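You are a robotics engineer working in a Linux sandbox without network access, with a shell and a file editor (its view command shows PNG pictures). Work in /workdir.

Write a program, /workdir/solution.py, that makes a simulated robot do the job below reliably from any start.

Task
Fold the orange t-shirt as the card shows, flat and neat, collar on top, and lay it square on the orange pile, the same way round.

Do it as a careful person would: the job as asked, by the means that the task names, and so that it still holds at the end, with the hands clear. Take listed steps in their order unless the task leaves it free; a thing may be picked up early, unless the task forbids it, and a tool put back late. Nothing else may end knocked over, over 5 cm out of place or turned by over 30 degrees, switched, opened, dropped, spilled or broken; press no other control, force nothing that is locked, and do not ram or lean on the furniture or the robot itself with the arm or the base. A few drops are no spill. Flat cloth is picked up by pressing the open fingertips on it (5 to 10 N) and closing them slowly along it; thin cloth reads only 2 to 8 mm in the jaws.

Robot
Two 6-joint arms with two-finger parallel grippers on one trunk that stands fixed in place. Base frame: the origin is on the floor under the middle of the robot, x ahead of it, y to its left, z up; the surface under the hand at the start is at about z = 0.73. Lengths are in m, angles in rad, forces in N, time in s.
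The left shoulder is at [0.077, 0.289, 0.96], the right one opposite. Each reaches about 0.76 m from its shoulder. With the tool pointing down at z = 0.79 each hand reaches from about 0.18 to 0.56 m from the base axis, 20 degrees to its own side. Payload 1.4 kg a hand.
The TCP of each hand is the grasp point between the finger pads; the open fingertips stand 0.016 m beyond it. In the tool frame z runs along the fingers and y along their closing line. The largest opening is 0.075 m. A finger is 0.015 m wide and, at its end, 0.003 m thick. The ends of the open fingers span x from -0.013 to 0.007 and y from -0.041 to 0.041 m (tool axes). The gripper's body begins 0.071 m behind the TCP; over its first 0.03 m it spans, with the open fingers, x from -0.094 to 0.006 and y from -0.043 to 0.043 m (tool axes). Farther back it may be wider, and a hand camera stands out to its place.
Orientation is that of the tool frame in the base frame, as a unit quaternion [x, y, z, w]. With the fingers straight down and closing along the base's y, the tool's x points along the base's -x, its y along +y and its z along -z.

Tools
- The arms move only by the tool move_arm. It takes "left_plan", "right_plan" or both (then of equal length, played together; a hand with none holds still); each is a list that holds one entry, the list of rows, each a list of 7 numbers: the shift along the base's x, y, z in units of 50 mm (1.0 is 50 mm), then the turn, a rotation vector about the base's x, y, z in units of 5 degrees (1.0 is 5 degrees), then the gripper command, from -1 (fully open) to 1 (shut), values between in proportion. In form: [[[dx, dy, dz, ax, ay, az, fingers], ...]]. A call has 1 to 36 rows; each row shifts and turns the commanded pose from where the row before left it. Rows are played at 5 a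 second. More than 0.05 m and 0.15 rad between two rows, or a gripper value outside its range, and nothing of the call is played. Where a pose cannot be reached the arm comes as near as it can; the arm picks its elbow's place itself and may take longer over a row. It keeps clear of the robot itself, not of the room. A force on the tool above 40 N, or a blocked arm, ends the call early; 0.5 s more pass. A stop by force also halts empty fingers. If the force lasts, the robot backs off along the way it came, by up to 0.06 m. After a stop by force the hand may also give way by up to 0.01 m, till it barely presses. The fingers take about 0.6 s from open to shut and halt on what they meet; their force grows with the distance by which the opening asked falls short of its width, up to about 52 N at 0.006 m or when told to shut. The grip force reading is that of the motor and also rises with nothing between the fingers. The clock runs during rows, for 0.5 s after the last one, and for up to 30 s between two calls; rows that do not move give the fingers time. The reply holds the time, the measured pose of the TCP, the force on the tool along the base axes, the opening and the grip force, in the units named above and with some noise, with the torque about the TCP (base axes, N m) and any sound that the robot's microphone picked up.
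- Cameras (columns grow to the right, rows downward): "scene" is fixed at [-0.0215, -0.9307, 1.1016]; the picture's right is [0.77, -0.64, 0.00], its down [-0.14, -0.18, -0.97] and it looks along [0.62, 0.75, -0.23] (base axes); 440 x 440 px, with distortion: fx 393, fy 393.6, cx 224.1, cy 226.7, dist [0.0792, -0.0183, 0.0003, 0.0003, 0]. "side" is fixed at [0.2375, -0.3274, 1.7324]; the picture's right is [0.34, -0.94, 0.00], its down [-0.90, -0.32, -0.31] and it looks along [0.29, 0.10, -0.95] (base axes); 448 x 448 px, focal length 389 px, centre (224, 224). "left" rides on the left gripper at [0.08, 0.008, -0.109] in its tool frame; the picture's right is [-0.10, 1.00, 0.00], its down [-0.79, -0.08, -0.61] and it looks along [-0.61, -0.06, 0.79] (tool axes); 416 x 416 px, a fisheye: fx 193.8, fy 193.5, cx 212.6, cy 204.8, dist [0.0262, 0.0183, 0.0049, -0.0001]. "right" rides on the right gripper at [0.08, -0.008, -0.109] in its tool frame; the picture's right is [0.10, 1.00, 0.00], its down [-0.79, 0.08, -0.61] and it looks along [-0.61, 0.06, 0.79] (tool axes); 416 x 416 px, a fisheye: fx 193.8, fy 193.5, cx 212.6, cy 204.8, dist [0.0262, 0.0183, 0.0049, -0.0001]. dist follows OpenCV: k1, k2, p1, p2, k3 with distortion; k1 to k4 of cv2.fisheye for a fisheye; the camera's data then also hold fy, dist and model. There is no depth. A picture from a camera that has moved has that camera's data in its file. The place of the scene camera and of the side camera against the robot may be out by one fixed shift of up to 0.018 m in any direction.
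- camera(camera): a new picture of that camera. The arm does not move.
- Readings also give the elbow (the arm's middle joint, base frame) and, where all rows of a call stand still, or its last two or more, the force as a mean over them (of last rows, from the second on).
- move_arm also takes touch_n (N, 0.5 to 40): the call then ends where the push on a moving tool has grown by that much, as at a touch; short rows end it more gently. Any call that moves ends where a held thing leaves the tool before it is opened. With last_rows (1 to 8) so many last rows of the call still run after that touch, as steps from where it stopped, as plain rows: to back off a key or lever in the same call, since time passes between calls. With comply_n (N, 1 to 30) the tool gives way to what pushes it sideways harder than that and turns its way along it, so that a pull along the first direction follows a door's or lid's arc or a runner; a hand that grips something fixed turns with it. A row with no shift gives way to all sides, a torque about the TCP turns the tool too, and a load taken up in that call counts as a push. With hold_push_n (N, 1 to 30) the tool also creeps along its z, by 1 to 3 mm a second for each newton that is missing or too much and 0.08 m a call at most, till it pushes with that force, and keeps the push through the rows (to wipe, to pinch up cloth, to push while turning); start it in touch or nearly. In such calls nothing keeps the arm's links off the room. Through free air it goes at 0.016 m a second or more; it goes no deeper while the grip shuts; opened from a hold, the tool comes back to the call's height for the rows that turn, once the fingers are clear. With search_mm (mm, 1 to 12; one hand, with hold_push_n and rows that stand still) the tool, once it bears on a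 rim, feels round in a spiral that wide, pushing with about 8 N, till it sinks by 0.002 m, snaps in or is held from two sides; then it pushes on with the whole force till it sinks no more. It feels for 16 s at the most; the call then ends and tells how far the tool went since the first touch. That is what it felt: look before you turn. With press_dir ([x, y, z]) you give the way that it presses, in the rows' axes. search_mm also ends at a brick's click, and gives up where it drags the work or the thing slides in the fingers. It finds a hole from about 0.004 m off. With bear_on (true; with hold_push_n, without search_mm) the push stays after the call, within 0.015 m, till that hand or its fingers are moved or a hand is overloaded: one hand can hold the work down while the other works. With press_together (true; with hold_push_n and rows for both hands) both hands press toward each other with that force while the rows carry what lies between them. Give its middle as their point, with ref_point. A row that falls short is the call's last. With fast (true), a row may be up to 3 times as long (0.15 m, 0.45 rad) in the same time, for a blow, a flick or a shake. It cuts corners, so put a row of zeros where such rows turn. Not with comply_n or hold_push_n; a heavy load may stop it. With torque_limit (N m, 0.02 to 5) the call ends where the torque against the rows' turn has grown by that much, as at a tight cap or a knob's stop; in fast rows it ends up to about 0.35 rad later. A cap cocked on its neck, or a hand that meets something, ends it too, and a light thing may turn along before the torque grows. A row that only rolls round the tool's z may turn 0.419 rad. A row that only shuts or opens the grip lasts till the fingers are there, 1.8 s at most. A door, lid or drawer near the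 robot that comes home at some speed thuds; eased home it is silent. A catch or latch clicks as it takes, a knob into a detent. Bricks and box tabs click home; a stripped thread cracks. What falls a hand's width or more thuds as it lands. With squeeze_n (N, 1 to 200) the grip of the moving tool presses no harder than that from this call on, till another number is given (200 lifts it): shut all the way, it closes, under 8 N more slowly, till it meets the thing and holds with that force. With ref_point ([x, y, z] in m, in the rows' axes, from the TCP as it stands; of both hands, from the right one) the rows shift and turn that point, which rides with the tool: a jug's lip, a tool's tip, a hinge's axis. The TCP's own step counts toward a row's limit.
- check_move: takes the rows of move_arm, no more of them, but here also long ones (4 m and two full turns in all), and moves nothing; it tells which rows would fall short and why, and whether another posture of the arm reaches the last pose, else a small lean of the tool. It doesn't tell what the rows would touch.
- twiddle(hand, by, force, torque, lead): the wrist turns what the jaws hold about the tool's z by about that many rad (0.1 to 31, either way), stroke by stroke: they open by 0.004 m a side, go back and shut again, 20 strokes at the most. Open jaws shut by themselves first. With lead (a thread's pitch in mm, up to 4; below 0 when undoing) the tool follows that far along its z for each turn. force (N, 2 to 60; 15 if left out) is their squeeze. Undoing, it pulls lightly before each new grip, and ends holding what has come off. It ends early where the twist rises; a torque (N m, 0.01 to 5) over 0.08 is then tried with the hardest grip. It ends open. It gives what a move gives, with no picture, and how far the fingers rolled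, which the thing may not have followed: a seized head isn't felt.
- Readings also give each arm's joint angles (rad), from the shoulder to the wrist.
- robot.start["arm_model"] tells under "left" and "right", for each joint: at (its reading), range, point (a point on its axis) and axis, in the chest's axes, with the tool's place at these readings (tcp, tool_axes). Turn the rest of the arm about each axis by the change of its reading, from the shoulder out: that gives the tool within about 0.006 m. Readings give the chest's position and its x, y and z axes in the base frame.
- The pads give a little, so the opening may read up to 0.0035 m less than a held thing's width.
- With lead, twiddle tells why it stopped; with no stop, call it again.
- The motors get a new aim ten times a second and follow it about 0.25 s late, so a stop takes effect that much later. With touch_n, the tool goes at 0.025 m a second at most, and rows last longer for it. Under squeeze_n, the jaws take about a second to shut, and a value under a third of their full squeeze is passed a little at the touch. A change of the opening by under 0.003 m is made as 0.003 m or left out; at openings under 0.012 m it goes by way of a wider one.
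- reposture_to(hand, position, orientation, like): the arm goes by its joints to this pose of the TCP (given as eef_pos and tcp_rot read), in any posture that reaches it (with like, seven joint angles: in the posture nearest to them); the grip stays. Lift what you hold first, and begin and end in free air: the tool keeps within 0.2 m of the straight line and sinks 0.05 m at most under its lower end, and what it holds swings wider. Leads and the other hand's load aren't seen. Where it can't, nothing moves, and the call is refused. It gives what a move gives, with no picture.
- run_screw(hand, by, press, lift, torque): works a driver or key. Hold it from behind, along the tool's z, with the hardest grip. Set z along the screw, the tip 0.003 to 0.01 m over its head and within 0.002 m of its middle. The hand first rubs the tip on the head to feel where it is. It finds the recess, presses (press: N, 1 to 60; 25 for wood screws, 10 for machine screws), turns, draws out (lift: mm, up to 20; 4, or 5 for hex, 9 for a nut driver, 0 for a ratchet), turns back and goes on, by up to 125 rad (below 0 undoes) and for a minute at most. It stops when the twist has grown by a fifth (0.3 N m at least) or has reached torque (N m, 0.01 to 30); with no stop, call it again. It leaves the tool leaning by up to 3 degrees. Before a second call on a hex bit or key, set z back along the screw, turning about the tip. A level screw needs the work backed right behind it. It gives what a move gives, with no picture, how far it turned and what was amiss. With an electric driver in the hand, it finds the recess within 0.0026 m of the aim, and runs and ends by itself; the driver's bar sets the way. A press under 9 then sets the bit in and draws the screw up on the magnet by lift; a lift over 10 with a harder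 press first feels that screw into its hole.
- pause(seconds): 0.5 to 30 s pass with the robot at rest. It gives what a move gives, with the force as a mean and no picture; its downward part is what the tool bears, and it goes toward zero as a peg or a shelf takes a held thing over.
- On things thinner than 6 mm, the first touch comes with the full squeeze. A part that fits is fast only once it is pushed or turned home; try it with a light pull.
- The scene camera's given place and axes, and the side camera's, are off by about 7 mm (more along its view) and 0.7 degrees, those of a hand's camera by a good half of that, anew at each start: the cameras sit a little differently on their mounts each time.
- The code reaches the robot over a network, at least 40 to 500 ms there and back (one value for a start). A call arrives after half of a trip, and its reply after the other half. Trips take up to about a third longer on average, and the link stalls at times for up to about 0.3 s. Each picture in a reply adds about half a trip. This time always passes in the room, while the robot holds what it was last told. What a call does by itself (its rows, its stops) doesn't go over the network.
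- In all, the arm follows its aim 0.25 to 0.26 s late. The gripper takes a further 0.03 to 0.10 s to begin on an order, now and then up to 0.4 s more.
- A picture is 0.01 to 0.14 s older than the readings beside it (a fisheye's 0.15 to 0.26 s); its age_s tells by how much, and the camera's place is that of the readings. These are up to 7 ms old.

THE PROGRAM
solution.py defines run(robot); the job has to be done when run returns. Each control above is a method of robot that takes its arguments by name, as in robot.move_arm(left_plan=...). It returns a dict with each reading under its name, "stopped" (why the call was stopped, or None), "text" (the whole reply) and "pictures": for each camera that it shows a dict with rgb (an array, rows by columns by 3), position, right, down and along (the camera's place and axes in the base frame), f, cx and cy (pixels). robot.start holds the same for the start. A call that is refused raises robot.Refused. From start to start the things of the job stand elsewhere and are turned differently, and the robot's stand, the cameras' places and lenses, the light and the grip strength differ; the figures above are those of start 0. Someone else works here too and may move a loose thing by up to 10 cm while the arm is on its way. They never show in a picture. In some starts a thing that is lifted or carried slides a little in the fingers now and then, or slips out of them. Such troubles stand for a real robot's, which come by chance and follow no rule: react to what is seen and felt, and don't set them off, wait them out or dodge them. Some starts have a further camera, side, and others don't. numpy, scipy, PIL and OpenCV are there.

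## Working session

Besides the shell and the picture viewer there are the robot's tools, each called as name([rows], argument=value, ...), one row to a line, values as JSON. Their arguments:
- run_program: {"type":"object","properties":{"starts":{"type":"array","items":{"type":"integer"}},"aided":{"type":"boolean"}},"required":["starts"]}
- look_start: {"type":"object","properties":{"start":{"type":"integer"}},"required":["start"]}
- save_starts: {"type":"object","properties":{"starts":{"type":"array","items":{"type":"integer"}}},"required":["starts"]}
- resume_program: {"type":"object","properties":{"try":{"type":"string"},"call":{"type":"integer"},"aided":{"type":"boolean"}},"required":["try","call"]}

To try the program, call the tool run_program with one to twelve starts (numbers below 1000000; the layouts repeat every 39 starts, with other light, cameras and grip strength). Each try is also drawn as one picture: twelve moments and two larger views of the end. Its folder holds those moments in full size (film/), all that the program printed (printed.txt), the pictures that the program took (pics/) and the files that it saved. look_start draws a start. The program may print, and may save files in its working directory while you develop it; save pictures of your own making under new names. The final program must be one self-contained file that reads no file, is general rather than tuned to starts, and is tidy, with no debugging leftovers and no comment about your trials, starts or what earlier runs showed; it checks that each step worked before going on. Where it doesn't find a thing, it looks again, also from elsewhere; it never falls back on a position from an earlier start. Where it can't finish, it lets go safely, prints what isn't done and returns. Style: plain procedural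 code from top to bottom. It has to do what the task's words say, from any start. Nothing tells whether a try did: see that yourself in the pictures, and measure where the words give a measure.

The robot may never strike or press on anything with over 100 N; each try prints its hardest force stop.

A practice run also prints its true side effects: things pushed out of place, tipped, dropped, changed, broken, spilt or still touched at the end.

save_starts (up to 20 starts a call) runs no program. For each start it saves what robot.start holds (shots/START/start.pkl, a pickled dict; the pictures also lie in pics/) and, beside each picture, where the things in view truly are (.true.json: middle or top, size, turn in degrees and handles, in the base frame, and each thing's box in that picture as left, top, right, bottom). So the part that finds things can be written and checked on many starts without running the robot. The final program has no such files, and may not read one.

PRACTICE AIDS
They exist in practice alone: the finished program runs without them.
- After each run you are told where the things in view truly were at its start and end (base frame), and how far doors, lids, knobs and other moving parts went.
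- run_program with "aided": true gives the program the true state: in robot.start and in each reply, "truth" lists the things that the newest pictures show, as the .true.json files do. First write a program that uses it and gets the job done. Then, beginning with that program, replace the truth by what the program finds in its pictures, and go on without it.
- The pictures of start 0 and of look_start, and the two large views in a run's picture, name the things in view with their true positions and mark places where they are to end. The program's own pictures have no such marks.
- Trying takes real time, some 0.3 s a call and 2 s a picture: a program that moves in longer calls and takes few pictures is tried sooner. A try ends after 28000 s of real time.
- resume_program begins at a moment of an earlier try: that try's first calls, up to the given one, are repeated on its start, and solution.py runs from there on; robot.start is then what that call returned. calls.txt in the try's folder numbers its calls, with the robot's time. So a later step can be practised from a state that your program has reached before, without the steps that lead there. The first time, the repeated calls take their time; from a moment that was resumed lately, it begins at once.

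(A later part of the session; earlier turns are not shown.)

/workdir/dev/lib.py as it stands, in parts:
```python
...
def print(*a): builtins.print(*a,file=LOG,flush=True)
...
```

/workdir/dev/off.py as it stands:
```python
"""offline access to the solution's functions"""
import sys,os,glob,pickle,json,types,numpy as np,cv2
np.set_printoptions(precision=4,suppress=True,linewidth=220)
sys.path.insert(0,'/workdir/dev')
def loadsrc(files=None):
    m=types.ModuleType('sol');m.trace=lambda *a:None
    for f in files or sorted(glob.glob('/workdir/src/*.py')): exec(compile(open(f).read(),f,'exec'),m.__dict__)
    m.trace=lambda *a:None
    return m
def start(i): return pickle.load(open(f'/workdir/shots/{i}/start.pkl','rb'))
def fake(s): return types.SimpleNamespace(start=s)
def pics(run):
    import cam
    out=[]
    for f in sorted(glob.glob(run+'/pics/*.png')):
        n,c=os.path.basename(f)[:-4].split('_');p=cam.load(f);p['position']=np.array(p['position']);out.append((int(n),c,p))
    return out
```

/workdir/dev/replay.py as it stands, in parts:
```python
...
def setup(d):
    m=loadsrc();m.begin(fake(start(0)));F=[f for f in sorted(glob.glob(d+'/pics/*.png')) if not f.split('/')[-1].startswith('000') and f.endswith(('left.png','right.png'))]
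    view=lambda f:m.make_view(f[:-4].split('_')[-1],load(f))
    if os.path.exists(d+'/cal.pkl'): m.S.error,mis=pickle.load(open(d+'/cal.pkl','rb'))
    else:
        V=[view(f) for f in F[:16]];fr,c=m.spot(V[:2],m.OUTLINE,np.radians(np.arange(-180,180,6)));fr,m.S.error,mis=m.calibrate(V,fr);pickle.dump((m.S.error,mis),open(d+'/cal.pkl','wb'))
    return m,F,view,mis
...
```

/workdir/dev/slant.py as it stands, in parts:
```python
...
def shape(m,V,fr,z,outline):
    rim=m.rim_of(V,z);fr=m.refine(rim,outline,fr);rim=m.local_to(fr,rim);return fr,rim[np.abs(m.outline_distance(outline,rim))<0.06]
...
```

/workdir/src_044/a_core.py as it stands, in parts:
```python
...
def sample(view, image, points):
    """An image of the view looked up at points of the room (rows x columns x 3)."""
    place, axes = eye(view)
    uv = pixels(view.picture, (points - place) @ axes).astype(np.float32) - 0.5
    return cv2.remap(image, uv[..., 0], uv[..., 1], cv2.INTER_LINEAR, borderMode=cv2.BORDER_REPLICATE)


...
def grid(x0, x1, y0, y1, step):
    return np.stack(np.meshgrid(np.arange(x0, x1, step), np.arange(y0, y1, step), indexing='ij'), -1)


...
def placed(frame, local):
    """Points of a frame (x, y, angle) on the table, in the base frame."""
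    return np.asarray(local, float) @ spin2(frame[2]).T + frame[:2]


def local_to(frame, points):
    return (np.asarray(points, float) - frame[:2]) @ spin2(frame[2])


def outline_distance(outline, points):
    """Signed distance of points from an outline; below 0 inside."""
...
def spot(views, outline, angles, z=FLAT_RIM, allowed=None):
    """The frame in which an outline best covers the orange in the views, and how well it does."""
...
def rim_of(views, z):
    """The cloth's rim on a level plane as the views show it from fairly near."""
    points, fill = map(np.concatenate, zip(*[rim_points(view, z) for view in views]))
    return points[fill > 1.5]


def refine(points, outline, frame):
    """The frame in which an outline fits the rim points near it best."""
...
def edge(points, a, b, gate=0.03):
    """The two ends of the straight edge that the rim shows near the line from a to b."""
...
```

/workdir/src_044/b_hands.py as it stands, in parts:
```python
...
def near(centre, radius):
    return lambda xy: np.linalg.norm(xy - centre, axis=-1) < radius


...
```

```bash
cd /workdir; cat src/a_core.py src/b_hands.py
```

```text
"""Fold the orange t-shirt as the card shows (face down, sides in, hem up, turn over) and lay it on the orange pile.

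The hands' cameras find the shirt and the pile. The flat shirt's outline also serves to learn how far the soft arms
are from where they read. Between the folds the shirt is slid round on the table, to where both hands reach it.
A frame is (x, y, angle) on the table; u runs along its angle and v to the left of it.
"""
import re
from types import SimpleNamespace

import cv2
import numpy as np
from scipy.optimize import least_squares
from scipy.spatial.transform import Rotation as Rot

HANDS = ('left', 'right')
SIDE = {'left': 1, 'right': -1}
UP = np.array([0.0, 0.0, 1.0])
TABLE = 0.73
TWO_LAYERS = TABLE + 0.006

# The arm: link lengths; wrist, fingertips and body in the tool frame; the front and top of the plate that the arms
# stand on; the jaws' largest opening; and the joints' stiffness (N m per rad) and the lag that friction gives them.
SHOULDER_OUT, UPPER_ARM, FOREARM, WRIST_LINK, ELBOW_OFFSET = 0.02, 0.264, 0.2524, 0.074, 0.24
WRIST = np.array([-0.044, 0.0, -0.1666])
TIP = np.array([0.003, 0.0, 0.016])
OPEN_TIPS = np.array([[0.006, -0.0393, 0.016], [0.006, 0.0393, 0.016]])
BODY = np.array([[x, y, -0.075] for x in (-0.094, 0.006) for y in (-0.043, 0.043)])
PLATE = 0.165, 0.89
WIDEST = 0.075
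STIFFNESS = np.array([80, 80, 80, 20, 10, 10])
FRICTION = np.radians([0.3, 1.05, 0.85, 0.75, 0.5, 0.65])

# Half of the flat shirt's outline: along it from the middle of the hem, and across it.
HALF = [(0, 0.182), (0.296, 0.182), (0.282, 0.221), (0.383, 0.285), (0.451, 0.169),
        (0.489, 0.07), (0.5, 0.059), (0.489, 0.037)]
NECK, MIDDLE = 0.484, (0.25, 0)
OUTLINE = np.array(HALF + [(NECK, 0)] + [(x, -y) for x, y in HALF[::-1]])

# The card's size, the shirt's outlines on the way to it, and the pile's outline, with the heights of their rims.
HALF_WIDTH, HALF_LENGTH, FOLD_TO_NECK = 0.1015, 0.12, 0.237
ONE_SIDE_IN = np.vstack([[(0, HALF_WIDTH + 0.002), (0.474, HALF_WIDTH + 0.002)], OUTLINE[5:]])
STRIP = np.vstack([[(0, HALF_WIDTH), (0.474, HALF_WIDTH)], OUTLINE[5:12], [(0.474, -HALF_WIDTH), (0, -HALF_WIDTH)]])
SQUARE = np.array([(-1, 1), (1, 1), (1, -1), (-1, -1)])
PACKET, PILE = SQUARE * [HALF_LENGTH, HALF_WIDTH + 0.002], SQUARE * [0.1145, 0.102]
FLAT_RIM, STRIP_RIM, PACKET_RIM, PILE_RIM, PILE_TOP = TABLE + np.array([0.003, 0.007, 0.011, 0.03, 0.041])

# What the jaws read at the least on cloth, on both halves of the packet, and on enough of both to carry it.
HELD, BOTH_HALVES, WELL_HELD = 0.0006, 0.0037, 0.0057

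# The turn-over: how far from the packet's middle line the hands hold it, the cloth that their jaws gather, and how
# much more of it the right ones do; where along the pile the hands begin, and their height at the end.
GRIP, PLEAT, SKEW = 0.072, 0.064, 0.004
LAY_START, LAY_HEIGHT = -0.155, PILE_TOP + 0.023

# How far the pile may be shifted and turned to bring it within reach.
PILE_SHIFT, PILE_TURN = 0.04, 0.3

# The postures from which the flat shirt is seen: place of the left hand, yaw, tilt and the tilt's bearing.
POSTURES = ((0.31, 0.12, 0.84, 0, 0, 0), (0.43, 0.16, 0.86, 45, 12, -20), (0.56, 0.17, 1.05, 0, 50, -10),
            (0.58, 0.13, 0.86, -15, 35, -15), (0.46, 0.24, 0.88, -45, 0, 0), (0.31, 0.17, 0.87, -95, 0, 0),
            (0.42, 0.19, 0.97, -90, 15, -90))

# An arm's error: six joint offsets, four joints' sag per N m, a shift, and its camera's mount.
ERROR_MEAN = np.r_[0, -0.032, 0.04, 0, 0, 0, 0.0012, -0.0036, 0.0128, 0.018, 0, 0, 0.0025, 0, 0, 0, 0, -0.002, 0]
ERROR_SPREAD = np.r_[0.015, 0.025, 0.025, 0.06, 0.03, 0.04, 0.002, 0.002, 0.005, 0.008, 0.004, 0.008, 0.005,
                     [0.004] * 3, [0.006] * 3]

# What is known so far: the robot, its last readings, the arms' errors and aims, and the pile's frame.
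S = SimpleNamespace()


class Failed(Exception):
    """A step did not work and cannot be made good."""


class Again(Failed):
    """A step has to begin anew, with a fresh look."""


# ---------------------------------------------------------------- the arms

def unit(v):
    return np.asarray(v, float) / max(np.linalg.norm(v), 1e-9)


def turn(vector):
    return Rot.from_rotvec(vector).as_matrix()


def rotvec(matrix):
    return Rot.from_matrix(matrix).as_rotvec()


def tool(yaw=0.0, tilt=0.0, toward=0.0):
    """Fingers down and closing along y, turned by yaw, then tilted to point toward a bearing (degrees)."""
    a = np.radians(toward)
    lean = turn(np.radians(tilt) * np.array([np.sin(a), -np.cos(a), 0]))
    return lean @ turn(np.radians(yaw) * UP) @ np.diag([-1.0, 1.0, -1.0])


def chain(hand, p, R):
    """The joints' places and axes at a TCP pose, and the room left to the arm's limits (m)."""
    wrist = p + R @ WRIST
    out = unit((wrist - S.base[hand]) * [1, 1, 0])
    pitch = np.cross(UP, out)
    link = unit(R[:, 2] - (R[:, 2] @ pitch) * pitch)
    shoulder = S.base[hand] + SHOULDER_OUT * out
    fourth = wrist - WRIST_LINK * link
    d = fourth - shoulder
    span = np.linalg.norm(d)
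    cosine = (UPPER_ARM ** 2 + span ** 2 - FOREARM ** 2) / (2 * UPPER_ARM * span)
    rise = np.arctan2(d[2], d @ out) + np.arccos(np.clip(cosine, -1, 1))
    elbow = shoulder + UPPER_ARM * (np.cos(rise) * out + np.sin(rise) * UP)
    fore = unit(fourth - elbow)
    bend = np.arctan2(np.cross(fore, link) @ pitch, fore @ link) - ELBOW_OFFSET
    across = np.cross(pitch, link)
    roll = np.arccos(np.clip(R[:, 0] @ across, -1, 1))
    spare = min(UPPER_ARM + FOREARM - span, 0.15 * (1.536 - abs(bend)), 0.15 * (2.059 - roll))
    points = np.array([S.base[hand], shoulder, elbow, fourth, wrist, wrist])
    return points, np.array([UP, pitch, pitch, pitch, across, R[:, 2]]), spare


def joint_basis(hand, p, R):
    """How each joint's offset and sag shifts and turns the tool at this pose (6 x 10)."""
    points, axes, _ = chain(hand, p, R)
    twists = np.hstack([np.cross(axes, p - points), axes])
    centres = np.array([(points[1] + points[2]) / 2, (points[2] + points[3]) / 2, points[4],
                        p + R @ [-0.04, 0, -0.08]])
    weights = -9.81 * np.outer([1.3, 1.0, 0.85, 0.7], UP)
    loads = [np.cross(centres[j - 1:] - points[j], weights[j - 1:]).sum(0) @ axes[j] for j in range(1, 5)]
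    return np.vstack([twists, twists[1:5] * np.array(loads)[:, None]]).T


def error_basis(hand, p, R):
    """The same, with shifts counted from the middle of the work, and a free shift (6 x 13)."""
    return np.hstack([joint_basis(hand, p, R) - S.middle[hand], np.eye(6, 3)])


def true_pose(hand, p, R):
    """Where the fingertips really are when the TCP reads p, R."""
    e = error_basis(hand, p, R) @ S.error[hand][:13]
    R = turn(e[3:]) @ R
    return p + e[:3] + R @ TIP, R


def read_pose(hand, tip, R):
    """What the TCP has to read for the fingertips to be at tip, R."""
    p, Q = np.asarray(tip, float) - R @ TIP, R
    for _ in range(2):
        e = error_basis(hand, p, Q) @ S.error[hand][:13]
        p, Q = np.asarray(tip) - R @ TIP - e[:3], turn(-e[3:]) @ R
    return p, Q


def room(hand, tip, R):
    """What a pose leaves to the arm's limits and, for the hand's body, wrist and camera, to the table and the robot."""
    parts = tip + (np.vstack([BODY, WRIST, S.mount[hand][0]]) - TIP) @ R.T
    clear = np.minimum(parts[:, 2] - TABLE, np.maximum(parts[:, 0] - PLATE[0], parts[:, 2] - PLATE[1]))
    return min(chain(hand, *read_pose(hand, tip, R))[2], (clear - [0, 0, 0, 0, 0.04, 0.02]).min())


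def reachable(hand, tip, R):
    """The orientation nearest to R in which the fingertips reach a place with room to spare.

    A hand that lies nearly level is not rolled, for that would dip one of its fingers."""
    plane = R if R[2, 2] > -0.47 else np.eye(3)
    axes = [plane @ [np.cos(a), np.sin(a), 0] for a in np.radians(np.arange(0, 360, 30))]
    best = room(hand, tip, R), R
    for angle in np.radians(np.arange(3, 76, 3)):
        if best[0] < 0.018:
            options = [turn(angle * axis) @ R for axis in axes]
            best = max([best] + [(room(hand, tip, Q), Q) for Q in options], key=lambda option: option[0])
    return best[1]


def reading(hand):
    return np.array(S.now[hand + '_eef_pos']), Rot.from_quat(S.now[hand + '_tcp_rot']).as_matrix()


def where(hand):
    return true_pose(hand, *reading(hand))


def width(hand):
    return S.now[hand + '_grip_width']


def begin(robot):
    S.robot, S.now, S.expected = robot, robot.start, None
    S.base, S.middle, S.mount, S.error, S.aim, S.opening, S.goal = ({} for _ in range(7))
    for hand in HANDS:
        model, picture = robot.start['arm_model'][hand], robot.start['pictures'][hand]
        S.base[hand] = np.array([*model['point'][0][:2], model['point'][1][2]]) + robot.start['chest position']
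        S.middle[hand] = joint_basis(hand, np.array([0.35, 0.15 * SIDE[hand], 0.85]), tool())
        S.middle[hand][3:] = 0
        p, R = reading(hand)
        S.mount[hand] = R.T @ (picture['position'] - p), R.T @ camera_axes(picture)
        S.error[hand] = ERROR_MEAN * 0
        S.aim[hand] = p, R
        S.opening[hand] = WIDEST
        S.goal[hand] = (*where(hand), WIDEST, 0.0)


def rows_between(old, new, fast):
    """Equal rows that take each hand from its old (TCP place, orientation) to its new one, with an opening."""
    shifts = {hand: np.r_[(p - old[hand][0]) / 0.05, np.degrees(rotvec(R @ old[hand][1].T)) / 5]
              for hand, (p, R, _) in new.items()}
    size = max(max(np.linalg.norm(d[:3]) / 0.99, np.linalg.norm(d[3:]) / 1.7) for d in shifts.values())
    parts = 1 + int(size / (3 if fast else 1))
    return [{hand: [*map(float, d / parts), float(np.clip(1 - 2 * new[hand][2] / WIDEST, -1, 1))]
             for hand, d in shifts.items()}] * parts


def play(steps, fast=False):
    """Play each hand's list of (TCP place, orientation, opening). One stop, or a few short rows, are passed over."""
    todo, trouble = [dict(zip(steps, poses)) for poses in zip(*steps.values())], 0
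    while todo:
        rows, owners = [], []
        for index, (old, new) in enumerate(zip([S.aim] + todo, todo)):
            rows += rows_between(old, new, fast)
            owners += [index] * (len(rows) - len(owners))
        rows = rows[:36] if len(rows) <= 36 else rows[:owners.index(owners[36])]
        S.now = S.robot.move_arm(fast=fast, **{hand + '_plan': [[row[hand] for row in rows]] for hand in steps})
        cut = re.search(r'(?:stopped in|as the arm can:) row (\d+)', S.now['text'])
        rows = rows[:max(int(cut.group(1)), 1)] if cut else rows
        for hand in steps:
            for row in np.array([row[hand] for row in rows]):
                S.aim[hand] = S.aim[hand][0] + 0.05 * row[:3], turn(np.radians(5 * row[3:6])) @ S.aim[hand][1]
            if S.now['stopped'] or hand + ' hand out of reach' in S.now['text']:
                S.aim[hand] = reading(hand)
            S.opening[hand] = todo[owners[len(rows) - 1]][hand][2]
        if cut and 'left the tool' not in S.now['text']:
            trouble += 4 if S.now['stopped'] else 1
        if trouble > 7:
            raise Failed(S.now['stopped'] or 'a place was out of reach')
        todo = todo[owners[len(rows) - 1] + 1:]


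def swing(hand, tip, old, new):
    """The turn from one orientation to another: the long way round where the short one meets the wrist's stop."""
    short = rotvec(new @ old.T)
    ways = [short, short - 2 * np.pi * unit(short)][:1 + (np.linalg.norm(short) > 2.1)]
    return max(ways, key=lambda way: room(hand, tip, turn(way / 2) @ old))


def jacobian(hand, p, R):
    points, axes, _ = chain(hand, p, R)
    return np.hstack([np.cross(axes, p - points), axes]).T


def joint_change(hand, old, new):
    """The change of the joint angles between two TCP poses that lie close together."""
    twist = np.r_[new[0] - old[0], rotvec(new[1] @ old[1].T)]
    return np.linalg.lstsq(jacobian(hand, *old), twist, rcond=1e-3)[0]


def give(hand, p, R, push):
    """How far the joints give way when the fingertips push down with a force."""
    points, axes, _ = chain(hand, p, R)
    return -push * np.cross(axes, p + R @ TIP - points)[:, 2] / STIFFNESS


def move(ways, speed=0.22, rest=0):
    """Lead the fingertips through waypoints (place, orientation, opening, push); None keeps the last one's."""
    at, last, lead, bounds, steps = {}, {}, {}, {}, {}
    for hand in ways:
        at[hand], last[hand], steps[hand] = (*where(hand), S.opening[hand], S.goal[hand][3]), reading(hand), []
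        lead[hand] = joint_change(hand, last[hand], S.aim[hand]) - give(hand, *last[hand], S.goal[hand][3])
        bounds[hand] = np.clip(lead[hand], -1.6 * FRICTION, -FRICTION), np.clip(lead[hand], FRICTION, 1.6 * FRICTION)
    for waypoints in zip(*ways.values()):
        for hand, given in zip(ways, waypoints):
            tip, R, opening, push = (old if new is None else np.asarray(new, float)
                                     for old, new in zip(S.goal[hand], (*given, None, None, None)))
            S.goal[hand] = tip, reachable(hand, tip, R), opening, push
        spin = {hand: swing(hand, S.goal[hand][0], at[hand][1], S.goal[hand][1]) for hand in ways}
        count = int(np.ceil(max(max(np.linalg.norm(S.goal[hand][0] - at[hand][0]) / (0.2 * speed),
                                    np.linalg.norm(spin[hand]) / max(0.13, 0.4 * speed),
                                    abs(S.goal[hand][3] - at[hand][3]) / 4.1, 1) for hand in ways)))
        for hand in ways:
            (p0, R0, w0, f0), (p1, _, w1, f1) = at[hand], S.goal[hand]
            for t in np.arange(1, count + 1) / count:
                p, R = read_pose(hand, p0 + t * (p1 - p0), turn(t * spin[hand]) @ R0)
                lead[hand] = np.clip(lead[hand] + 2 * joint_change(hand, last[hand], (p, R)), *bounds[hand])
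                ahead = jacobian(hand, p, R) @ (lead[hand] + give(hand, p, R, f0 + t * (f1 - f0)))
                steps[hand].append((p + ahead[:3], turn(ahead[3:]) @ R, float(w0 + t * (w1 - w0))))
                last[hand] = p, R
            at[hand] = S.goal[hand]
    for hand in ways:
        steps[hand] += steps[hand][-1:] * rest
    play(steps, speed > 0.25)


def settle(hands, tolerance=0.003, tries=2):
    """Work off what the soft joints leave between the fingertips and their goals."""
    for _ in range(tries):
        off = [hand for hand in hands if np.linalg.norm(where(hand)[0] - S.goal[hand][0]) > tolerance]
        if off:
            move({hand: [S.goal[hand]] for hand in off}, rest=1)


# ---------------------------------------------------------------- the cameras

def camera_axes(picture):
    return np.array([picture['right'], picture['down'], picture['along']]).T


def lens_angle(picture, t):
    k = picture['dist']
    return 1 + t ** 2 * (k[0] + t ** 2 * (k[1] + t ** 2 * (k[2] + t ** 2 * k[3])))


def rays(picture, uv):
    """Directions in the camera's frame through the pixels of a hand's fisheye."""
    d = (np.asarray(uv, float) - [picture['cx'], picture['cy']]) / [picture['f'], picture['fy']]
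< truncated lines 315-425 >
...ine, -1, 0) - outline
    dx, dy = points[:, :1] - outline[:, 0], points[:, 1:] - outline[:, 1]
    t = np.clip((dx * edges[:, 0] + dy * edges[:, 1]) / (edges ** 2).sum(1), 0, 1)
    distance = np.sqrt(((dx - t * edges[:, 0]) ** 2 + (dy - t * edges[:, 1]) ** 2).min(1))
    crossed = ((dy < 0) != (dy < edges[:, 1])) & ((dx * edges[:, 1] - dy * edges[:, 0]) * edges[:, 1] < 0)
    return np.where(crossed.sum(1) % 2, -distance, distance)


def spot(views, outline, angles, z=FLAT_RIM, allowed=None):
    """The frame in which an outline best covers the orange in the views, and how well it does."""
    step, middle = 0.01, (outline.min(0) + outline.max(0)) / 2
    xy, patch = grid(-0.3, 1.2, -1.1, 1.0, step), grid(-0.4, 0.4001, -0.4, 0.4001, step)
    cloth, seen = plan_view(views, xy, z)
    evidence = np.where(seen, 2 * cloth - 1, 0).astype(np.float32)
    centres = xy[40:-40, 40:-40]
    best = (-np.inf, None)
    for angle in angles:
        d = outline_distance(outline, patch.reshape(-1, 2) @ spin2(angle) + middle).reshape(patch.shape[:2])
        template = np.where(d < 0, 1, np.where(d < 0.04, -1, 0)).astype(np.float32)
        score = cv2.matchTemplate(evidence, template, cv2.TM_CCORR) / np.abs(template).sum()
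        if allowed:
            score[~allowed(centres)] = -1
        i, j = np.unravel_index(score.argmax(), score.shape)
        if score[i, j] > best[0]:
            best = score[i, j], np.r_[centres[i, j] - spin2(angle) @ middle, angle]
    return best[1], best[0]


def rim_of(views, z):
    """The cloth's rim on a level plane as the views show it from fairly near."""
    points, fill = map(np.concatenate, zip(*[rim_points(view, z) for view in views]))
    return points[fill > 1.5]


def refine(points, outline, frame):
    """The frame in which an outline fits the rim points near it best."""
    for gate in (0.03, 0.015):
        close = points[np.abs(outline_distance(outline, local_to(frame, points))) < gate]
        if len(close) > 20:
            frame = least_squares(lambda f: outline_distance(outline, local_to(f, close)), frame,
                                  loss='cauchy', f_scale=gate / 5, x_scale=[1, 1, 4]).x
    return frame


def edge(points, a, b, gate=0.03):
    """The two ends of the straight edge that the rim shows near the line from a to b."""
    a, b = np.asarray(a, float), np.asarray(b, float)
    along = unit(b - a)
    across = np.array([-along[1], along[0]])
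    t, d = (points - a) @ along / np.linalg.norm(b - a), (points - a) @ across
    close = (t > 0) & (t < 1) & (np.abs(d) < gate)
    if close.sum() < 8:
        return np.array([a, b])
    t, d = t[close], d[close]
    ends = least_squares(lambda e: np.r_[e[0] + t * (e[1] - e[0]) - d, 0.2 * (e[1] - e[0])], [np.median(d)] * 2,
                         loss='cauchy', f_scale=0.003).x
    return np.array([a + ends[0] * across, b + ends[1] * across])


def find_fingertips(view):
    """The pixels of the two open fingertips in a view."""
    place, axes = S.mount[view.hand]
    found = []
    for u, v in np.round(pixels(view.picture, (OPEN_TIPS - place) @ axes)).astype(int):
        window = cv2.resize(view.picture['rgb'][v - 20:v + 20, u - 20:u + 20], None, fx=4, fy=4,
                            interpolation=cv2.INTER_CUBIC).max(-1).astype(float)
        dark = window < 0.5 * (np.percentile(window, 3) + np.percentile(window, 40))
        labels = cv2.connectedComponents(dark.astype(np.uint8))[1]
        rows, columns = np.nonzero(labels == np.bincount(np.r_[0, labels[-1][labels[-1] > 0]]).argmax())
        found.append(np.array([columns[rows <= rows.min() + 3].mean() + 0.5, rows.min()]) / 4 + [u - 20, v - 20])
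    return np.array(found)


def calibrate(views, frame):
    """Fit both arms' errors and the shirt's frame so that the views agree; return these and each view's miss."""
    tips = {hand: np.median([find_fingertips(v) for v in views if v.hand == hand], 0) for hand in HANDS}
    lens = {v.hand: v.picture for v in views}
    size = len(ERROR_MEAN)

    def errors(x):
        return dict(zip(HANDS, ERROR_MEAN + x[3:].reshape(2, size) * ERROR_SPREAD))

    def misses(x, rims):
        error, out = errors(x), []
        for view, rim in zip(views, rims):
            place, axes = eye(view, error[view.hand])
            points, fill = on_plane(place, rim @ axes.T, FLAT_RIM)
            miss = outline_distance(OUTLINE, local_to(frame + 0.02 * x[:3], points))
            out.append(np.array([miss, np.minimum(0.3 * fill, 1.5)]))
        return out

    def residuals(x, rims, weights, scale):
        miss = np.hstack(misses(x, rims))[0] * weights
        out = [np.sign(miss) * np.sqrt(np.log1p((miss / scale) ** 2)) * scale / max(scale, 0.004), x[3:]]
        for hand, error in errors(x).items():
            place, axes = mount(hand, error)
            out.append((pixels(lens[hand], (OPEN_TIPS - place) @ axes) - tips[hand]).ravel() / 0.5)
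        return np.concatenate(out)

    x = np.zeros(3 + 2 * size)
    everything = [view.rim for view in views]
    for gate, scale, stride in ((0.09, 0.025, 6), (0.08, 0.015, 5), (0.04, 0.008, 4), (0.02, 0.004, 3),
                                (0.012, 0.002, 2)):
        rims = [rim[(np.abs(miss) < gate) & (weight > 0.35)][::stride]
                for rim, (miss, weight) in zip(everything, misses(x, everything))]
        x = least_squares(residuals, x, args=(rims, np.hstack(misses(x, rims))[1], scale), max_nfev=10).x
    remains = [np.abs(miss * weight)[np.abs(miss) < 0.04] for miss, weight in misses(x, everything)]
    return frame + 0.02 * x[:3], errors(x), np.array([np.median(m) if len(m) > 20 else np.inf for m in remains])


# ---------------------------------------------------------------- looking

def at_height(xy, z):
    return np.array([xy[0], xy[1], z])


def point(frame, u, v, z):
    return at_height(placed(frame, [u, v]), z)


def direction(frame, u, v):
    return at_height(spin2(frame[2]) @ [u, v], 0)


def frame_at(centre, angle, local_centre):
    return np.r_[np.asarray(centre) - spin2(angle) @ local_centre, angle]


def crossing(one, other):
    """Where two lines, each given by two points, cross."""
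    (a, b), (c, d) = np.asarray(one, float), np.asarray(other, float)
    return a + np.linalg.solve(np.array([b - a, c - d]).T, c - a)[0] * (b - a)


def beside(line, u):
    """How far across its frame a line lies at u."""
    return crossing(line, [(u, 0), (u, 1)])[1]


def facing(hand, lean=0.0, yaw=0.0):
    """Closing along x with the camera outboard, leaning toward the other hand, then turned by yaw (degrees)."""
    return tool(yaw - 90 * SIDE[hand], lean, yaw - 90 * SIDE[hand])


def tilted(R, degrees, onward):
    """R, tilted so that the fingers point that much further onward."""
    return turn(np.radians(degrees) * np.cross(onward, UP)) @ R


def raised(hand, z=0.82):
    """A waypoint straight above the fingertips."""
    return at_height(where(hand)[0], max(where(hand)[0][2], z)), None, None, 0


def survey():
    """Look at the flat shirt from many postures and learn the arms' errors from it; return its frame and the views."""
    for x, z in ((0.36, 0.99), (0.44, 1.05), (0.32, 1.08)):
        move({hand: [((x, 0.17 * s, z), tool(0, 10), WIDEST)] for hand, s in SIDE.items()}, rest=3)
        views = take(*HANDS)
        frame, cover = spot(views, OUTLINE, np.radians(np.arange(-180, 180, 6)))
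        if cover < 0.35:
            continue
        middle = np.clip(placed(frame, MIDDLE)[1], -0.1, 0.1)
        for x, y, z, yaw, tilt, toward in POSTURES:
            move({hand: [((x, middle + s * y, z), tool(s * yaw, tilt, s * toward))] for hand, s in SIDE.items()},
                 rest=3)
            views += take(*HANDS)
        frame, errors, misses = calibrate(views, frame)
        if np.sum(misses > 0.003) < 2:
            S.error = errors
            return frame, views
    raise Failed('no flat shirt was found')


def look(centre):
    """Pictures of both hands from above a place on the table."""
    x = np.clip(centre[0], 0.3, 0.5)
    move({hand: [raised(hand), ((x, centre[1] + 0.19 * s, 0.97), facing(hand, 15), WIDEST)]
          for hand, s in SIDE.items()}, speed=0.24, rest=3)
    return take(*HANDS)


def near(centre, radius):
    return lambda xy: np.linalg.norm(xy - centre, axis=-1) < radius


def find(outline, guess, z):
    """Look for the shirt, of this outline, around a guess; return its frame and its rim in that frame."""
    centre, views = placed(guess, (outline.min(0) + outline.max(0)) / 2), []
    for aside in ((0, 0), (-0.08, 0.06), (0.04, -0.08)):
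        views += look(centre + aside)
        frame, cover = spot(views, outline, guess[2] + np.radians(np.arange(-40, 41, 4)), z, near(centre, 0.15))
        if cover > 0.65:
            rim = rim_of(views, z)
            frame = refine(rim, outline, frame)
            rim = local_to(frame, rim)
            S.expected = outline, frame, z
            return frame, rim[np.abs(outline_distance(outline, rim)) < 0.06]
    raise Failed('the shirt does not lie in the shape that it should have')


def look_right(places):
    """Pictures of the right hand, pointing down, from above these (place, yaw)."""
    views = []
    for xy, yaw in places:
        move({'right': [raised('right', 0.9), (at_height(xy, 0.985), tool(yaw), WIDEST)]}, rest=3)
        views += take('right')
    return views


def find_pile(views, shirt, radius):
    """The frame of the pile, which lies beyond a radius from the shirt; more pictures are taken where need be."""
    def apart(xy):
        return ~near(shirt, radius)(xy)

    for more in ([], [((0.36, -0.3), 0), ((0.4, -0.45), 0)], [((0.5, -0.35), -60), ((0.3, -0.5), -90)]):
        views = views + look_right(more)
        frame, cover = spot(views, PILE, np.radians(np.arange(-44, 45, 4)), PILE_RIM, apart)
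        if cover > 0.45:
            return refine(rim_of(views, PILE_RIM), PILE, frame)
    raise Failed('the pile was not found')


def agreement(views, outline, frame, z):
    """The share of the table beside an outline's edges, close to the hands, that the views show as it should be."""
    xy = grid(0.1, 0.9, -0.7, 0.7, 0.007)
    cloth, seen = plan_view(views, xy, z)
    use = seen & np.any([near(view.p[:2], 0.13)(xy) for view in views], 0)
    d = outline_distance(outline, local_to(frame, xy[use]))
    right = ((cloth[use] > 0.5) == (d < 0))[(np.abs(d) > 0.015) & (np.abs(d) < 0.06)]
    return right.mean() if len(right) > 50 else 1.0


# ---------------------------------------------------------------- handling cloth

def paths(*poses):
    """Each hand's waypoints out of a sequence of poses of both."""
    return {hand: [pose[hand] for pose in poses] for hand in poses[0]}


def touch_down(grips, opening, push):
    """Set the fingertips down at their (place, orientation) and press, unless the shirt has moved since the look."""
    move({hand: [(tip + 0.08 * UP, R, opening, 0)] for hand, (tip, R) in grips.items()}, rest=2)
    if S.expected and agreement(take(*grips), *S.expected) < 0.9:
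        raise Again('the shirt was not where it had been seen')
    S.expected = None
    move({hand: [(tip + z * UP,) for z in (0.035, 0.018, 0.013)] for hand, (tip, R) in grips.items()}, rest=1)
    settle(grips, 0.004, 1)
    if any(np.linalg.norm(where(hand)[0] - tip - 0.013 * UP) > 0.02 for hand, (tip, R) in grips.items()):
        raise Again('a hand did not get to the cloth')
    move({hand: [(tip + 0.006 * UP,), (tip,), (None, None, None, push)] for hand, (tip, R) in grips.items()}, rest=1)


def holding(least=HELD):
    return all(width(hand) > least for hand in HANDS)


def check_hold():
    if not holding():
        raise Failed('the shirt slipped out of the fingers')


def pinch(grips, opening, push=7, least=HELD):
    """Press the open fingertips on the cloth, close them slowly along it, and lift a little."""
    touch_down(grips, opening, push)
    play({hand: [(S.aim[hand][0] - 0.0004 * (k % 2) * UP, S.aim[hand][1], (1 - t) * opening)
                 for k, t in enumerate((0.2, 0.4, 0.6, 0.8, 1, 1, 1), 1)] for hand in grips})
    tips = {hand: where(hand)[0] for hand in grips}
    move({hand: [(tip, None, 0, 2), (tip + 0.002 * UP, None, 0, 0), (tip + 0.006 * UP,), (tip + 0.018 * UP,)]
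          for hand, tip in tips.items()}, rest=1)
    if not holding(least):
        move({hand: [(tip + 0.006 * UP,), (None, None, opening / 2), (None, None, opening), (tip + 0.04 * UP,)]
              for hand, tip in tips.items()}, speed=0.1)
        raise Again('the fingers did not get hold of the cloth')


def grip_span():
    """The place midway between the hands, and half their distance."""
    left, right = where('left')[0][:2], where('right')[0][:2]
    return (left + right) / 2, np.linalg.norm(left - right) / 2


def let_go(onward, opening, sweep, unhook=None, rises=(0, 0)):
    """Open with the trailing finger at rest, let it sweep the pinched edge onward, and lift the fingers clear.

    Where an arm is at its full stretch, the sweep bends toward that arm's side. The hand named by unhook goes back a
    little before it rises, so that thin cloth cannot stay hooked on its fingertip."""
    ways = {}
    for hand, rise in zip(HANDS, rises):
        tip, R = S.goal[hand][0] + rise * UP, S.goal[hand][1]
        aside = R[:, 1] * np.sign(R[:, 1] @ onward) * opening / 2
        for angle in np.radians(np.arange(0, 80, 5)):
            swept = (sweep + opening / 2) * turn(SIDE[hand] * angle * UP) @ onward
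            end = tip + aside + swept - opening / 2 * onward
            if room(hand, end, reachable(hand, end, R)) > 0.002:
                break
        ways[hand] = [(tip + t * aside, R, t * opening, 0) for t in (0.35, 0.7, 1)]
        ways[hand] += [(end - (hand == unhook) * back * onward + z * UP,)
                       for back, z in ((0, 0), (0.025, 0.008), (0.033, 0.03), (0.033, 0.06))]
    move(ways, speed=0.09)


def slide(frame, middle, stops, spots, z, lean=0.0, follow=1.0):
    """Slide a thing under shut fingertips at its spots (place, orientation), its middle going through stops."""
    def pose(hand, at):
        place, R = spots[hand]
        return point(at, *place, z), tilted(turn(follow * (at[2] - frame[2]) * UP) @ R, lean, [0, -SIDE[hand], 0])

    touch_down({hand: pose(hand, frame) for hand in spots}, 0, 4)
    last, frames = np.r_[placed(frame, middle), frame[2]], []
    for stop in np.array(stops):
        count = int(np.ceil(abs(stop[2] - last[2]) / 0.125 + 0.001))
        frames += [frame_at((x, y), angle, middle) for x, y, angle in np.linspace(last, stop, count + 1)[1:]]
        last = stop
    move({hand: [pose(hand, at) for at in frames] for hand in spots}, speed=0.18, rest=1)
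    tips = {hand: at_height(where(hand)[0], z) for hand in spots}
    move({hand: [(tip + 0.005 * UP, None, None, 0), (tip + 0.04 * UP,), (tip + [0, 0.05 * SIDE[hand], 0.07],)]
          for hand, tip in tips.items()})
    return frames[-1]
```

```bash
cd /workdir; cat dev/replay.py; ls runs/044_start521/pics | tail -14; sed -n 95,112p runs/044_start521/calls.txt | cut -c1-200; cat runs/044_start521/printed.txt
```

```text
"""replay.py RUN n:x,y,turn ... : calibrate from a clean run's own pictures, draw its last two pictures in the true pile frame"""
import sys;sys.path.insert(0,'/workdir/dev')
from off import *
from multiprocessing import Pool
def load(f):
    p={k:(np.array(v) if isinstance(v,list) else v) for k,v in json.load(open(f[:-3]+'json')).items()};p['rgb']=cv2.imread(f)[:,:,::-1].copy();return p
def setup(d):
    m=loadsrc();m.begin(fake(start(0)));F=[f for f in sorted(glob.glob(d+'/pics/*.png')) if not f.split('/')[-1].startswith('000') and f.endswith(('left.png','right.png'))]
    view=lambda f:m.make_view(f[:-4].split('_')[-1],load(f))
    if os.path.exists(d+'/cal.pkl'): m.S.error,mis=pickle.load(open(d+'/cal.pkl','rb'))
    else:
        V=[view(f) for f in F[:16]];fr,c=m.spot(V[:2],m.OUTLINE,np.radians(np.arange(-180,180,6)));fr,m.S.error,mis=m.calibrate(V,fr);pickle.dump((m.S.error,mis),open(d+'/cal.pkl','wb'))
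    return m,F,view,mis
def one(a):
    n,p=a.split(':');x,y,t=map(float,p.split(','));fr=np.array([x,y,np.radians(t+90)])
    m,F,view,mis=setup(f'/workdir/runs/{sys.argv[1]}_start{n}');V=[view(f) for f in F[-2:]]
    res=0.0009;g=m.grid(-0.16,0.16,-0.14,0.14,res)[::-1,::-1];P=np.dstack([m.placed(fr,g),np.full(g.shape[:2],0.785)])
    W=[(1.0001-m.sample(v,v.hidden.astype(np.float32),P))*((P-m.eye(v)[0])[...,2]/((P-m.eye(v)[0])**2).sum(-1))**12 for v in V]
    im=sum(w[...,None]*m.sample(v,v.picture['rgb'],P) for w,v in zip(W,V))/sum(W)[...,None];im=im[:,:,::-1]
    im=np.clip(im*(200/np.percentile(im[130:220,90:220,2],40)),0,255).astype(np.uint8).copy()
    px=lambda u,w:(int((g[0,0,1]-w)/res),int((g[0,0,0]-u)/res))
    cv2.rectangle(im,px(.122,.1075),px(-.122,-.1075),(255,0,0),1);cv2.rectangle(im,px(.14,.1255),px(-.14,-.1255),(0,160,0),1);cv2.putText(im,n,(5,15),0,0.55,(255,0,0),2)
    print(n,'pics',len(F),'calibration miss max %.4f'%mis.max());return im
if __name__=='__main__':
    ims=Pool(2).map(one,sys.argv[2:])
    while len(ims)%6 and len(ims)>6: ims.append(ims[0]*0)
    cv2.imwrite('/tmp/a.png',np.vstack([np.hstack(ims[i:i+6]) for i in range(0,len(ims),6)]))
115_right.json
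115_right.png
124_left.json
124_left.png
125_right.json
125_right.png
127_left.json
127_left.png
128_right.json
128_right.png
130_left.json
130_left.png
131_right.json
131_right.png
95 166.1 s move_arm
96 167.1 s move_arm
97 168.6 s move_arm
98 173.3 s move_arm
99 174.7 s move_arm
100 177.2 s move_arm
101 177.3 s camera
102 177.5 s camera
103 179.2 s move_arm
104 179.4 s camera
105 179.5 s camera
106 181.3 s move_arm
107 181.4 s camera
108 181.6 s camera
109 183.2 s move_arm
Stopped, because the hem is not folded up to the right length. Not done: turned over onto the pile, flat and square on the pile.
```

```bash
cd /workdir; sed -n 310,430p src/a_core.py; cat dev/build.sh; cat dev/v4.py
```

```text
def rays(picture, uv):
    """Directions in the camera's frame through the pixels of a hand's fisheye."""
    d = (np.asarray(uv, float) - [picture['cx'], picture['cy']]) / [picture['f'], picture['fy']]
    r = np.maximum(np.linalg.norm(d, axis=-1), 1e-9)
    t = r.copy()
    for _ in range(15):
        t = r / lens_angle(picture, t)
    return np.concatenate([d * (np.sin(t) / r)[..., None], np.cos(t)[..., None]], -1)


def pixels(picture, d):
    """Pixels of directions in the camera's frame."""
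    r = np.maximum(np.hypot(d[..., 0], d[..., 1]), 1e-9)
    t = np.minimum(np.arctan2(r, d[..., 2]), 1.7)
    scale = (t * lens_angle(picture, t) / r)[..., None]
    return d[..., :2] * scale * [picture['f'], picture['fy']] + [picture['cx'], picture['cy']]


def orange(rgb):
    """How orange each pixel is: 0 for the table, 1 for cloth."""
    r, g, b = np.moveaxis(rgb.astype(np.float32), -1, 0)
    vivid, bright, reddish = ((r - b) / (r + 8) - 0.25) / 0.5, (r - 35) / 30, (r / (g + 1) - 1.0) / 0.3
    return np.clip(np.minimum.reduce([vivid, bright, reddish]), 0, 1)


def make_view(hand, picture):
    """A hand's picture with its cloth, what the robot hides of the table, and the cloth's rim."""
    rgb = picture['rgb']
    cloth = orange(rgb)
    rows, columns = np.indices(cloth.shape)
    hidden = ((rgb.max(-1) < 75) & (cloth < 0.3)).astype(np.uint8)
    hidden = cv2.dilate(cv2.morphologyEx(hidden, cv2.MORPH_OPEN, np.ones((2, 2))), np.ones((7, 7))) > 0
    hidden |= np.hypot(columns - picture['cx'], rows - picture['cy']) > 1.11 * picture['f']
    hidden[:3] = hidden[-3:] = hidden[:, :3] = hidden[:, -3:] = True
    fine = (cv2.resize(cloth, None, fx=4, fy=4, interpolation=cv2.INTER_LINEAR) > 0.5).astype(np.uint8)
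    contours = cv2.findContours(fine, cv2.RETR_EXTERNAL, cv2.CHAIN_APPROX_NONE)[0]
    rim = np.vstack([np.zeros((0, 2))] + [(c[::8, 0] + 0.5) / 4 for c in contours if cv2.contourArea(c) > 16 * 60])
    rim = rim[~hidden[rim[:, 1].astype(int), rim[:, 0].astype(int)]]
    R = Rot.from_matrix(camera_axes(picture) @ S.mount[hand][1].T).as_matrix()
    p = picture['position'] - R @ S.mount[hand][0]
    return SimpleNamespace(hand=hand, picture=picture, cloth=cloth, hidden=hidden, rim=rays(picture, rim),
                           p=p, R=R, basis=error_basis(hand, p, R))


def take(*hands):
    return [make_view(hand, S.robot.camera(camera=hand)['pictures'][hand]) for hand in hands]


def mount(hand, error):
    return S.mount[hand][0] + error[13:16], turn(error[16:19]) @ S.mount[hand][1]


def eye(view, error=None):
    """The true place and axes of the camera that took a view."""
    error = S.error[view.hand] if error is None else error
    e = view.basis @ error[:13]
    R = turn(e[3:]) @ view.R
    place, axes = mount(view.hand, error)
    return view.p + e[:3] + R @ place, R @ axes


def on_plane(place, directions, z):
    """Where rays meet a level plane, and how many radians of the view a metre there fills."""
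    down = np.maximum(-directions[:, 2], 0.05)
    distance = (place[2] - z) / down
    return place[:2] + directions[:, :2] * distance[:, None], np.minimum(1, 1.5 * down) / distance


def rim_points(view, z=FLAT_RIM):
    place, axes = eye(view)
    return on_plane(place, view.rim @ axes.T, z)


def sample(view, image, points):
    """An image of the view looked up at points of the room (rows x columns x 3)."""
    place, axes = eye(view)
    uv = pixels(view.picture, (points - place) @ axes).astype(np.float32) - 0.5
    return cv2.remap(image, uv[..., 0], uv[..., 1], cv2.INTER_LINEAR, borderMode=cv2.BORDER_REPLICATE)


def plan_view(views, xy, z=FLAT_RIM):
    """For a grid of points on a level plane: how orange the views show them, and whether any shows them."""
    points = np.concatenate([xy, np.full(xy.shape[:2] + (1,), z)], -1)
    total, weight = np.zeros(xy.shape[:2]), np.zeros(xy.shape[:2])
    for view in views:
        d = points - eye(view)[0]
        w = (1 - sample(view, view.hidden.astype(np.float32), points)) * (d[..., 2] / (d ** 2).sum(-1)) ** 4
        total += w * sample(view, view.cloth, points)
        weight += w
    return total / np.maximum(weight, 1e-9), weight > 1e-3


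def grid(x0, x1, y0, y1, step):
    return np.stack(np.meshgrid(np.arange(x0, x1, step), np.arange(y0, y1, step), indexing='ij'), -1)


# ---------------------------------------------------------------- the flat shirt, and the arms' errors

def spin2(angle):
    return np.array([[np.cos(angle), -np.sin(angle)], [np.sin(angle), np.cos(angle)]])


def placed(frame, local):
    """Points of a frame (x, y, angle) on the table, in the base frame."""
    return np.asarray(local, float) @ spin2(frame[2]).T + frame[:2]


def local_to(frame, points):
    return (np.asarray(points, float) - frame[:2]) @ spin2(frame[2])


def outline_distance(outline, points):
    """Signed distance of points from an outline; below 0 inside."""
    edges = np.roll(outline, -1, 0) - outline
    dx, dy = points[:, :1] - outline[:, 0], points[:, 1:] - outline[:, 1]
    t = np.clip((dx * edges[:, 0] + dy * edges[:, 1]) / (edges ** 2).sum(1), 0, 1)
    distance = np.sqrt(((dx - t * edges[:, 0]) ** 2 + (dy - t * edges[:, 1]) ** 2).min(1))
    crossed = ((dy < 0) != (dy < edges[:, 1])) & ((dx * edges[:, 1] - dy * edges[:, 0]) * edges[:, 1] < 0)
    return np.where(crossed.sum(1) % 2, -distance, distance)
#!/bin/bash
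# usage: build.sh experiment.py
cd /workdir; cat src/*.py dev/harness.py dev/$1 > solution.py; python3 -c "import ast;ast.parse(open('/workdir/solution.py').read())"
AGREE[0]=True
@wrap
def _overhang(old):
    snap('end2','scene');return old()
```

```bash
cd /workdir; cat > /tmp/d521.py <<'E'
import sys;sys.path.insert(0,'/workdir/dev')
from replay import *
m,F,view,mis=setup('/workdir/runs/044_start521')
print([f.split('/')[-1] for f in F])
ims=[]
for pair,guess in ((F[-10:-8],[0.427,0.0,-np.pi]),(F[-2:],[0.427,-0.056,-np.pi/2])):
    V=[view(f) for f in pair];guess=np.array(guess)
    fr,c=m.spot(V,m.PACKET,guess[2]+np.radians(np.arange(-40,41,4)),m.PACKET_RIM,m.near(guess[:2],0.2))
    rim=m.rim_of(V,m.PACKET_RIM);fr=m.refine(rim,m.PACKET,fr);rim=m.local_to(fr,rim);rim=rim[np.abs(m.outline_distance(m.PACKET,rim))<0.06]
    E=[m.edge(rim,(s*.12,-.08),(s*.12,.08)) for s in (-1,1)];print(pair,fr,c,E,E[1][:,0].mean()-E[0][:,0].mean())
    res=0.0007;g=m.grid(-0.18,0.18,-0.15,0.15,res)[::-1,::-1];P=np.dstack([m.placed(fr,g),np.full(g.shape[:2],0.741)])
    for v in V:
        im=m.sample(v,v.picture['rgb'],P)[:,:,::-1].copy()
        px=lambda u,w:(int((g[0,0,1]-w)/res),int((g[0,0,0]-u)/res))
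        cv2.rectangle(im,px(.12,.1035),px(-.12,-.1035),(255,0,0),1)
        ims.append(im)
cv2.imwrite('/tmp/a.png',np.hstack(ims))
E
python3 /tmp/d521.py
```

```text
['002_left.png', '003_right.png', '005_left.png', '006_right.png', '009_left.png', '010_right.png', '012_left.png', '013_right.png', '016_left.png', '017_right.png', '019_left.png', '020_right.png', '023_left.png', '024_right.png', '026_left.png', '027_right.png', '030_left.png', '031_right.png', '033_left.png', '034_right.png', '044_left.png', '045_right.png', '047_left.png', '048_right.png', '062_left.png', '063_right.png', '065_left.png', '066_right.png', '077_left.png', '078_right.png', '080_left.png', '081_right.png', '090_right.png', '092_right.png', '095_left.png', '096_right.png', '098_left.png', '099_right.png', '111_left.png', '112_right.png', '114_left.png', '115_right.png', '124_left.png', '125_right.png', '127_left.png', '128_right.png', '130_left.png', '131_right.png']
['/workdir/runs/044_start521/pics/111_left.png', '/workdir/runs/044_start521/pics/112_right.png'] [ 0.6023 -0.0013 -3.0264] 0.8100465 [array([[-0.1307, -0.08  ],
       [-0.1255,  0.08  ]]), array([[ 0.1235, -0.08  ],
       [ 0.1213,  0.08  ]])] 0.2504427367843006
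['/workdir/runs/044_start521/pics/130_left.png', '/workdir/runs/044_start521/pics/131_right.png'] [ 0.4216 -0.0383 -1.5562] 0.81235963 [array([[-0.1214, -0.08  ],
       [-0.1267,  0.08  ]]), array([[ 0.1494, -0.08  ],
       [ 0.1433,  0.08  ]])] 0.2703557462969455
```

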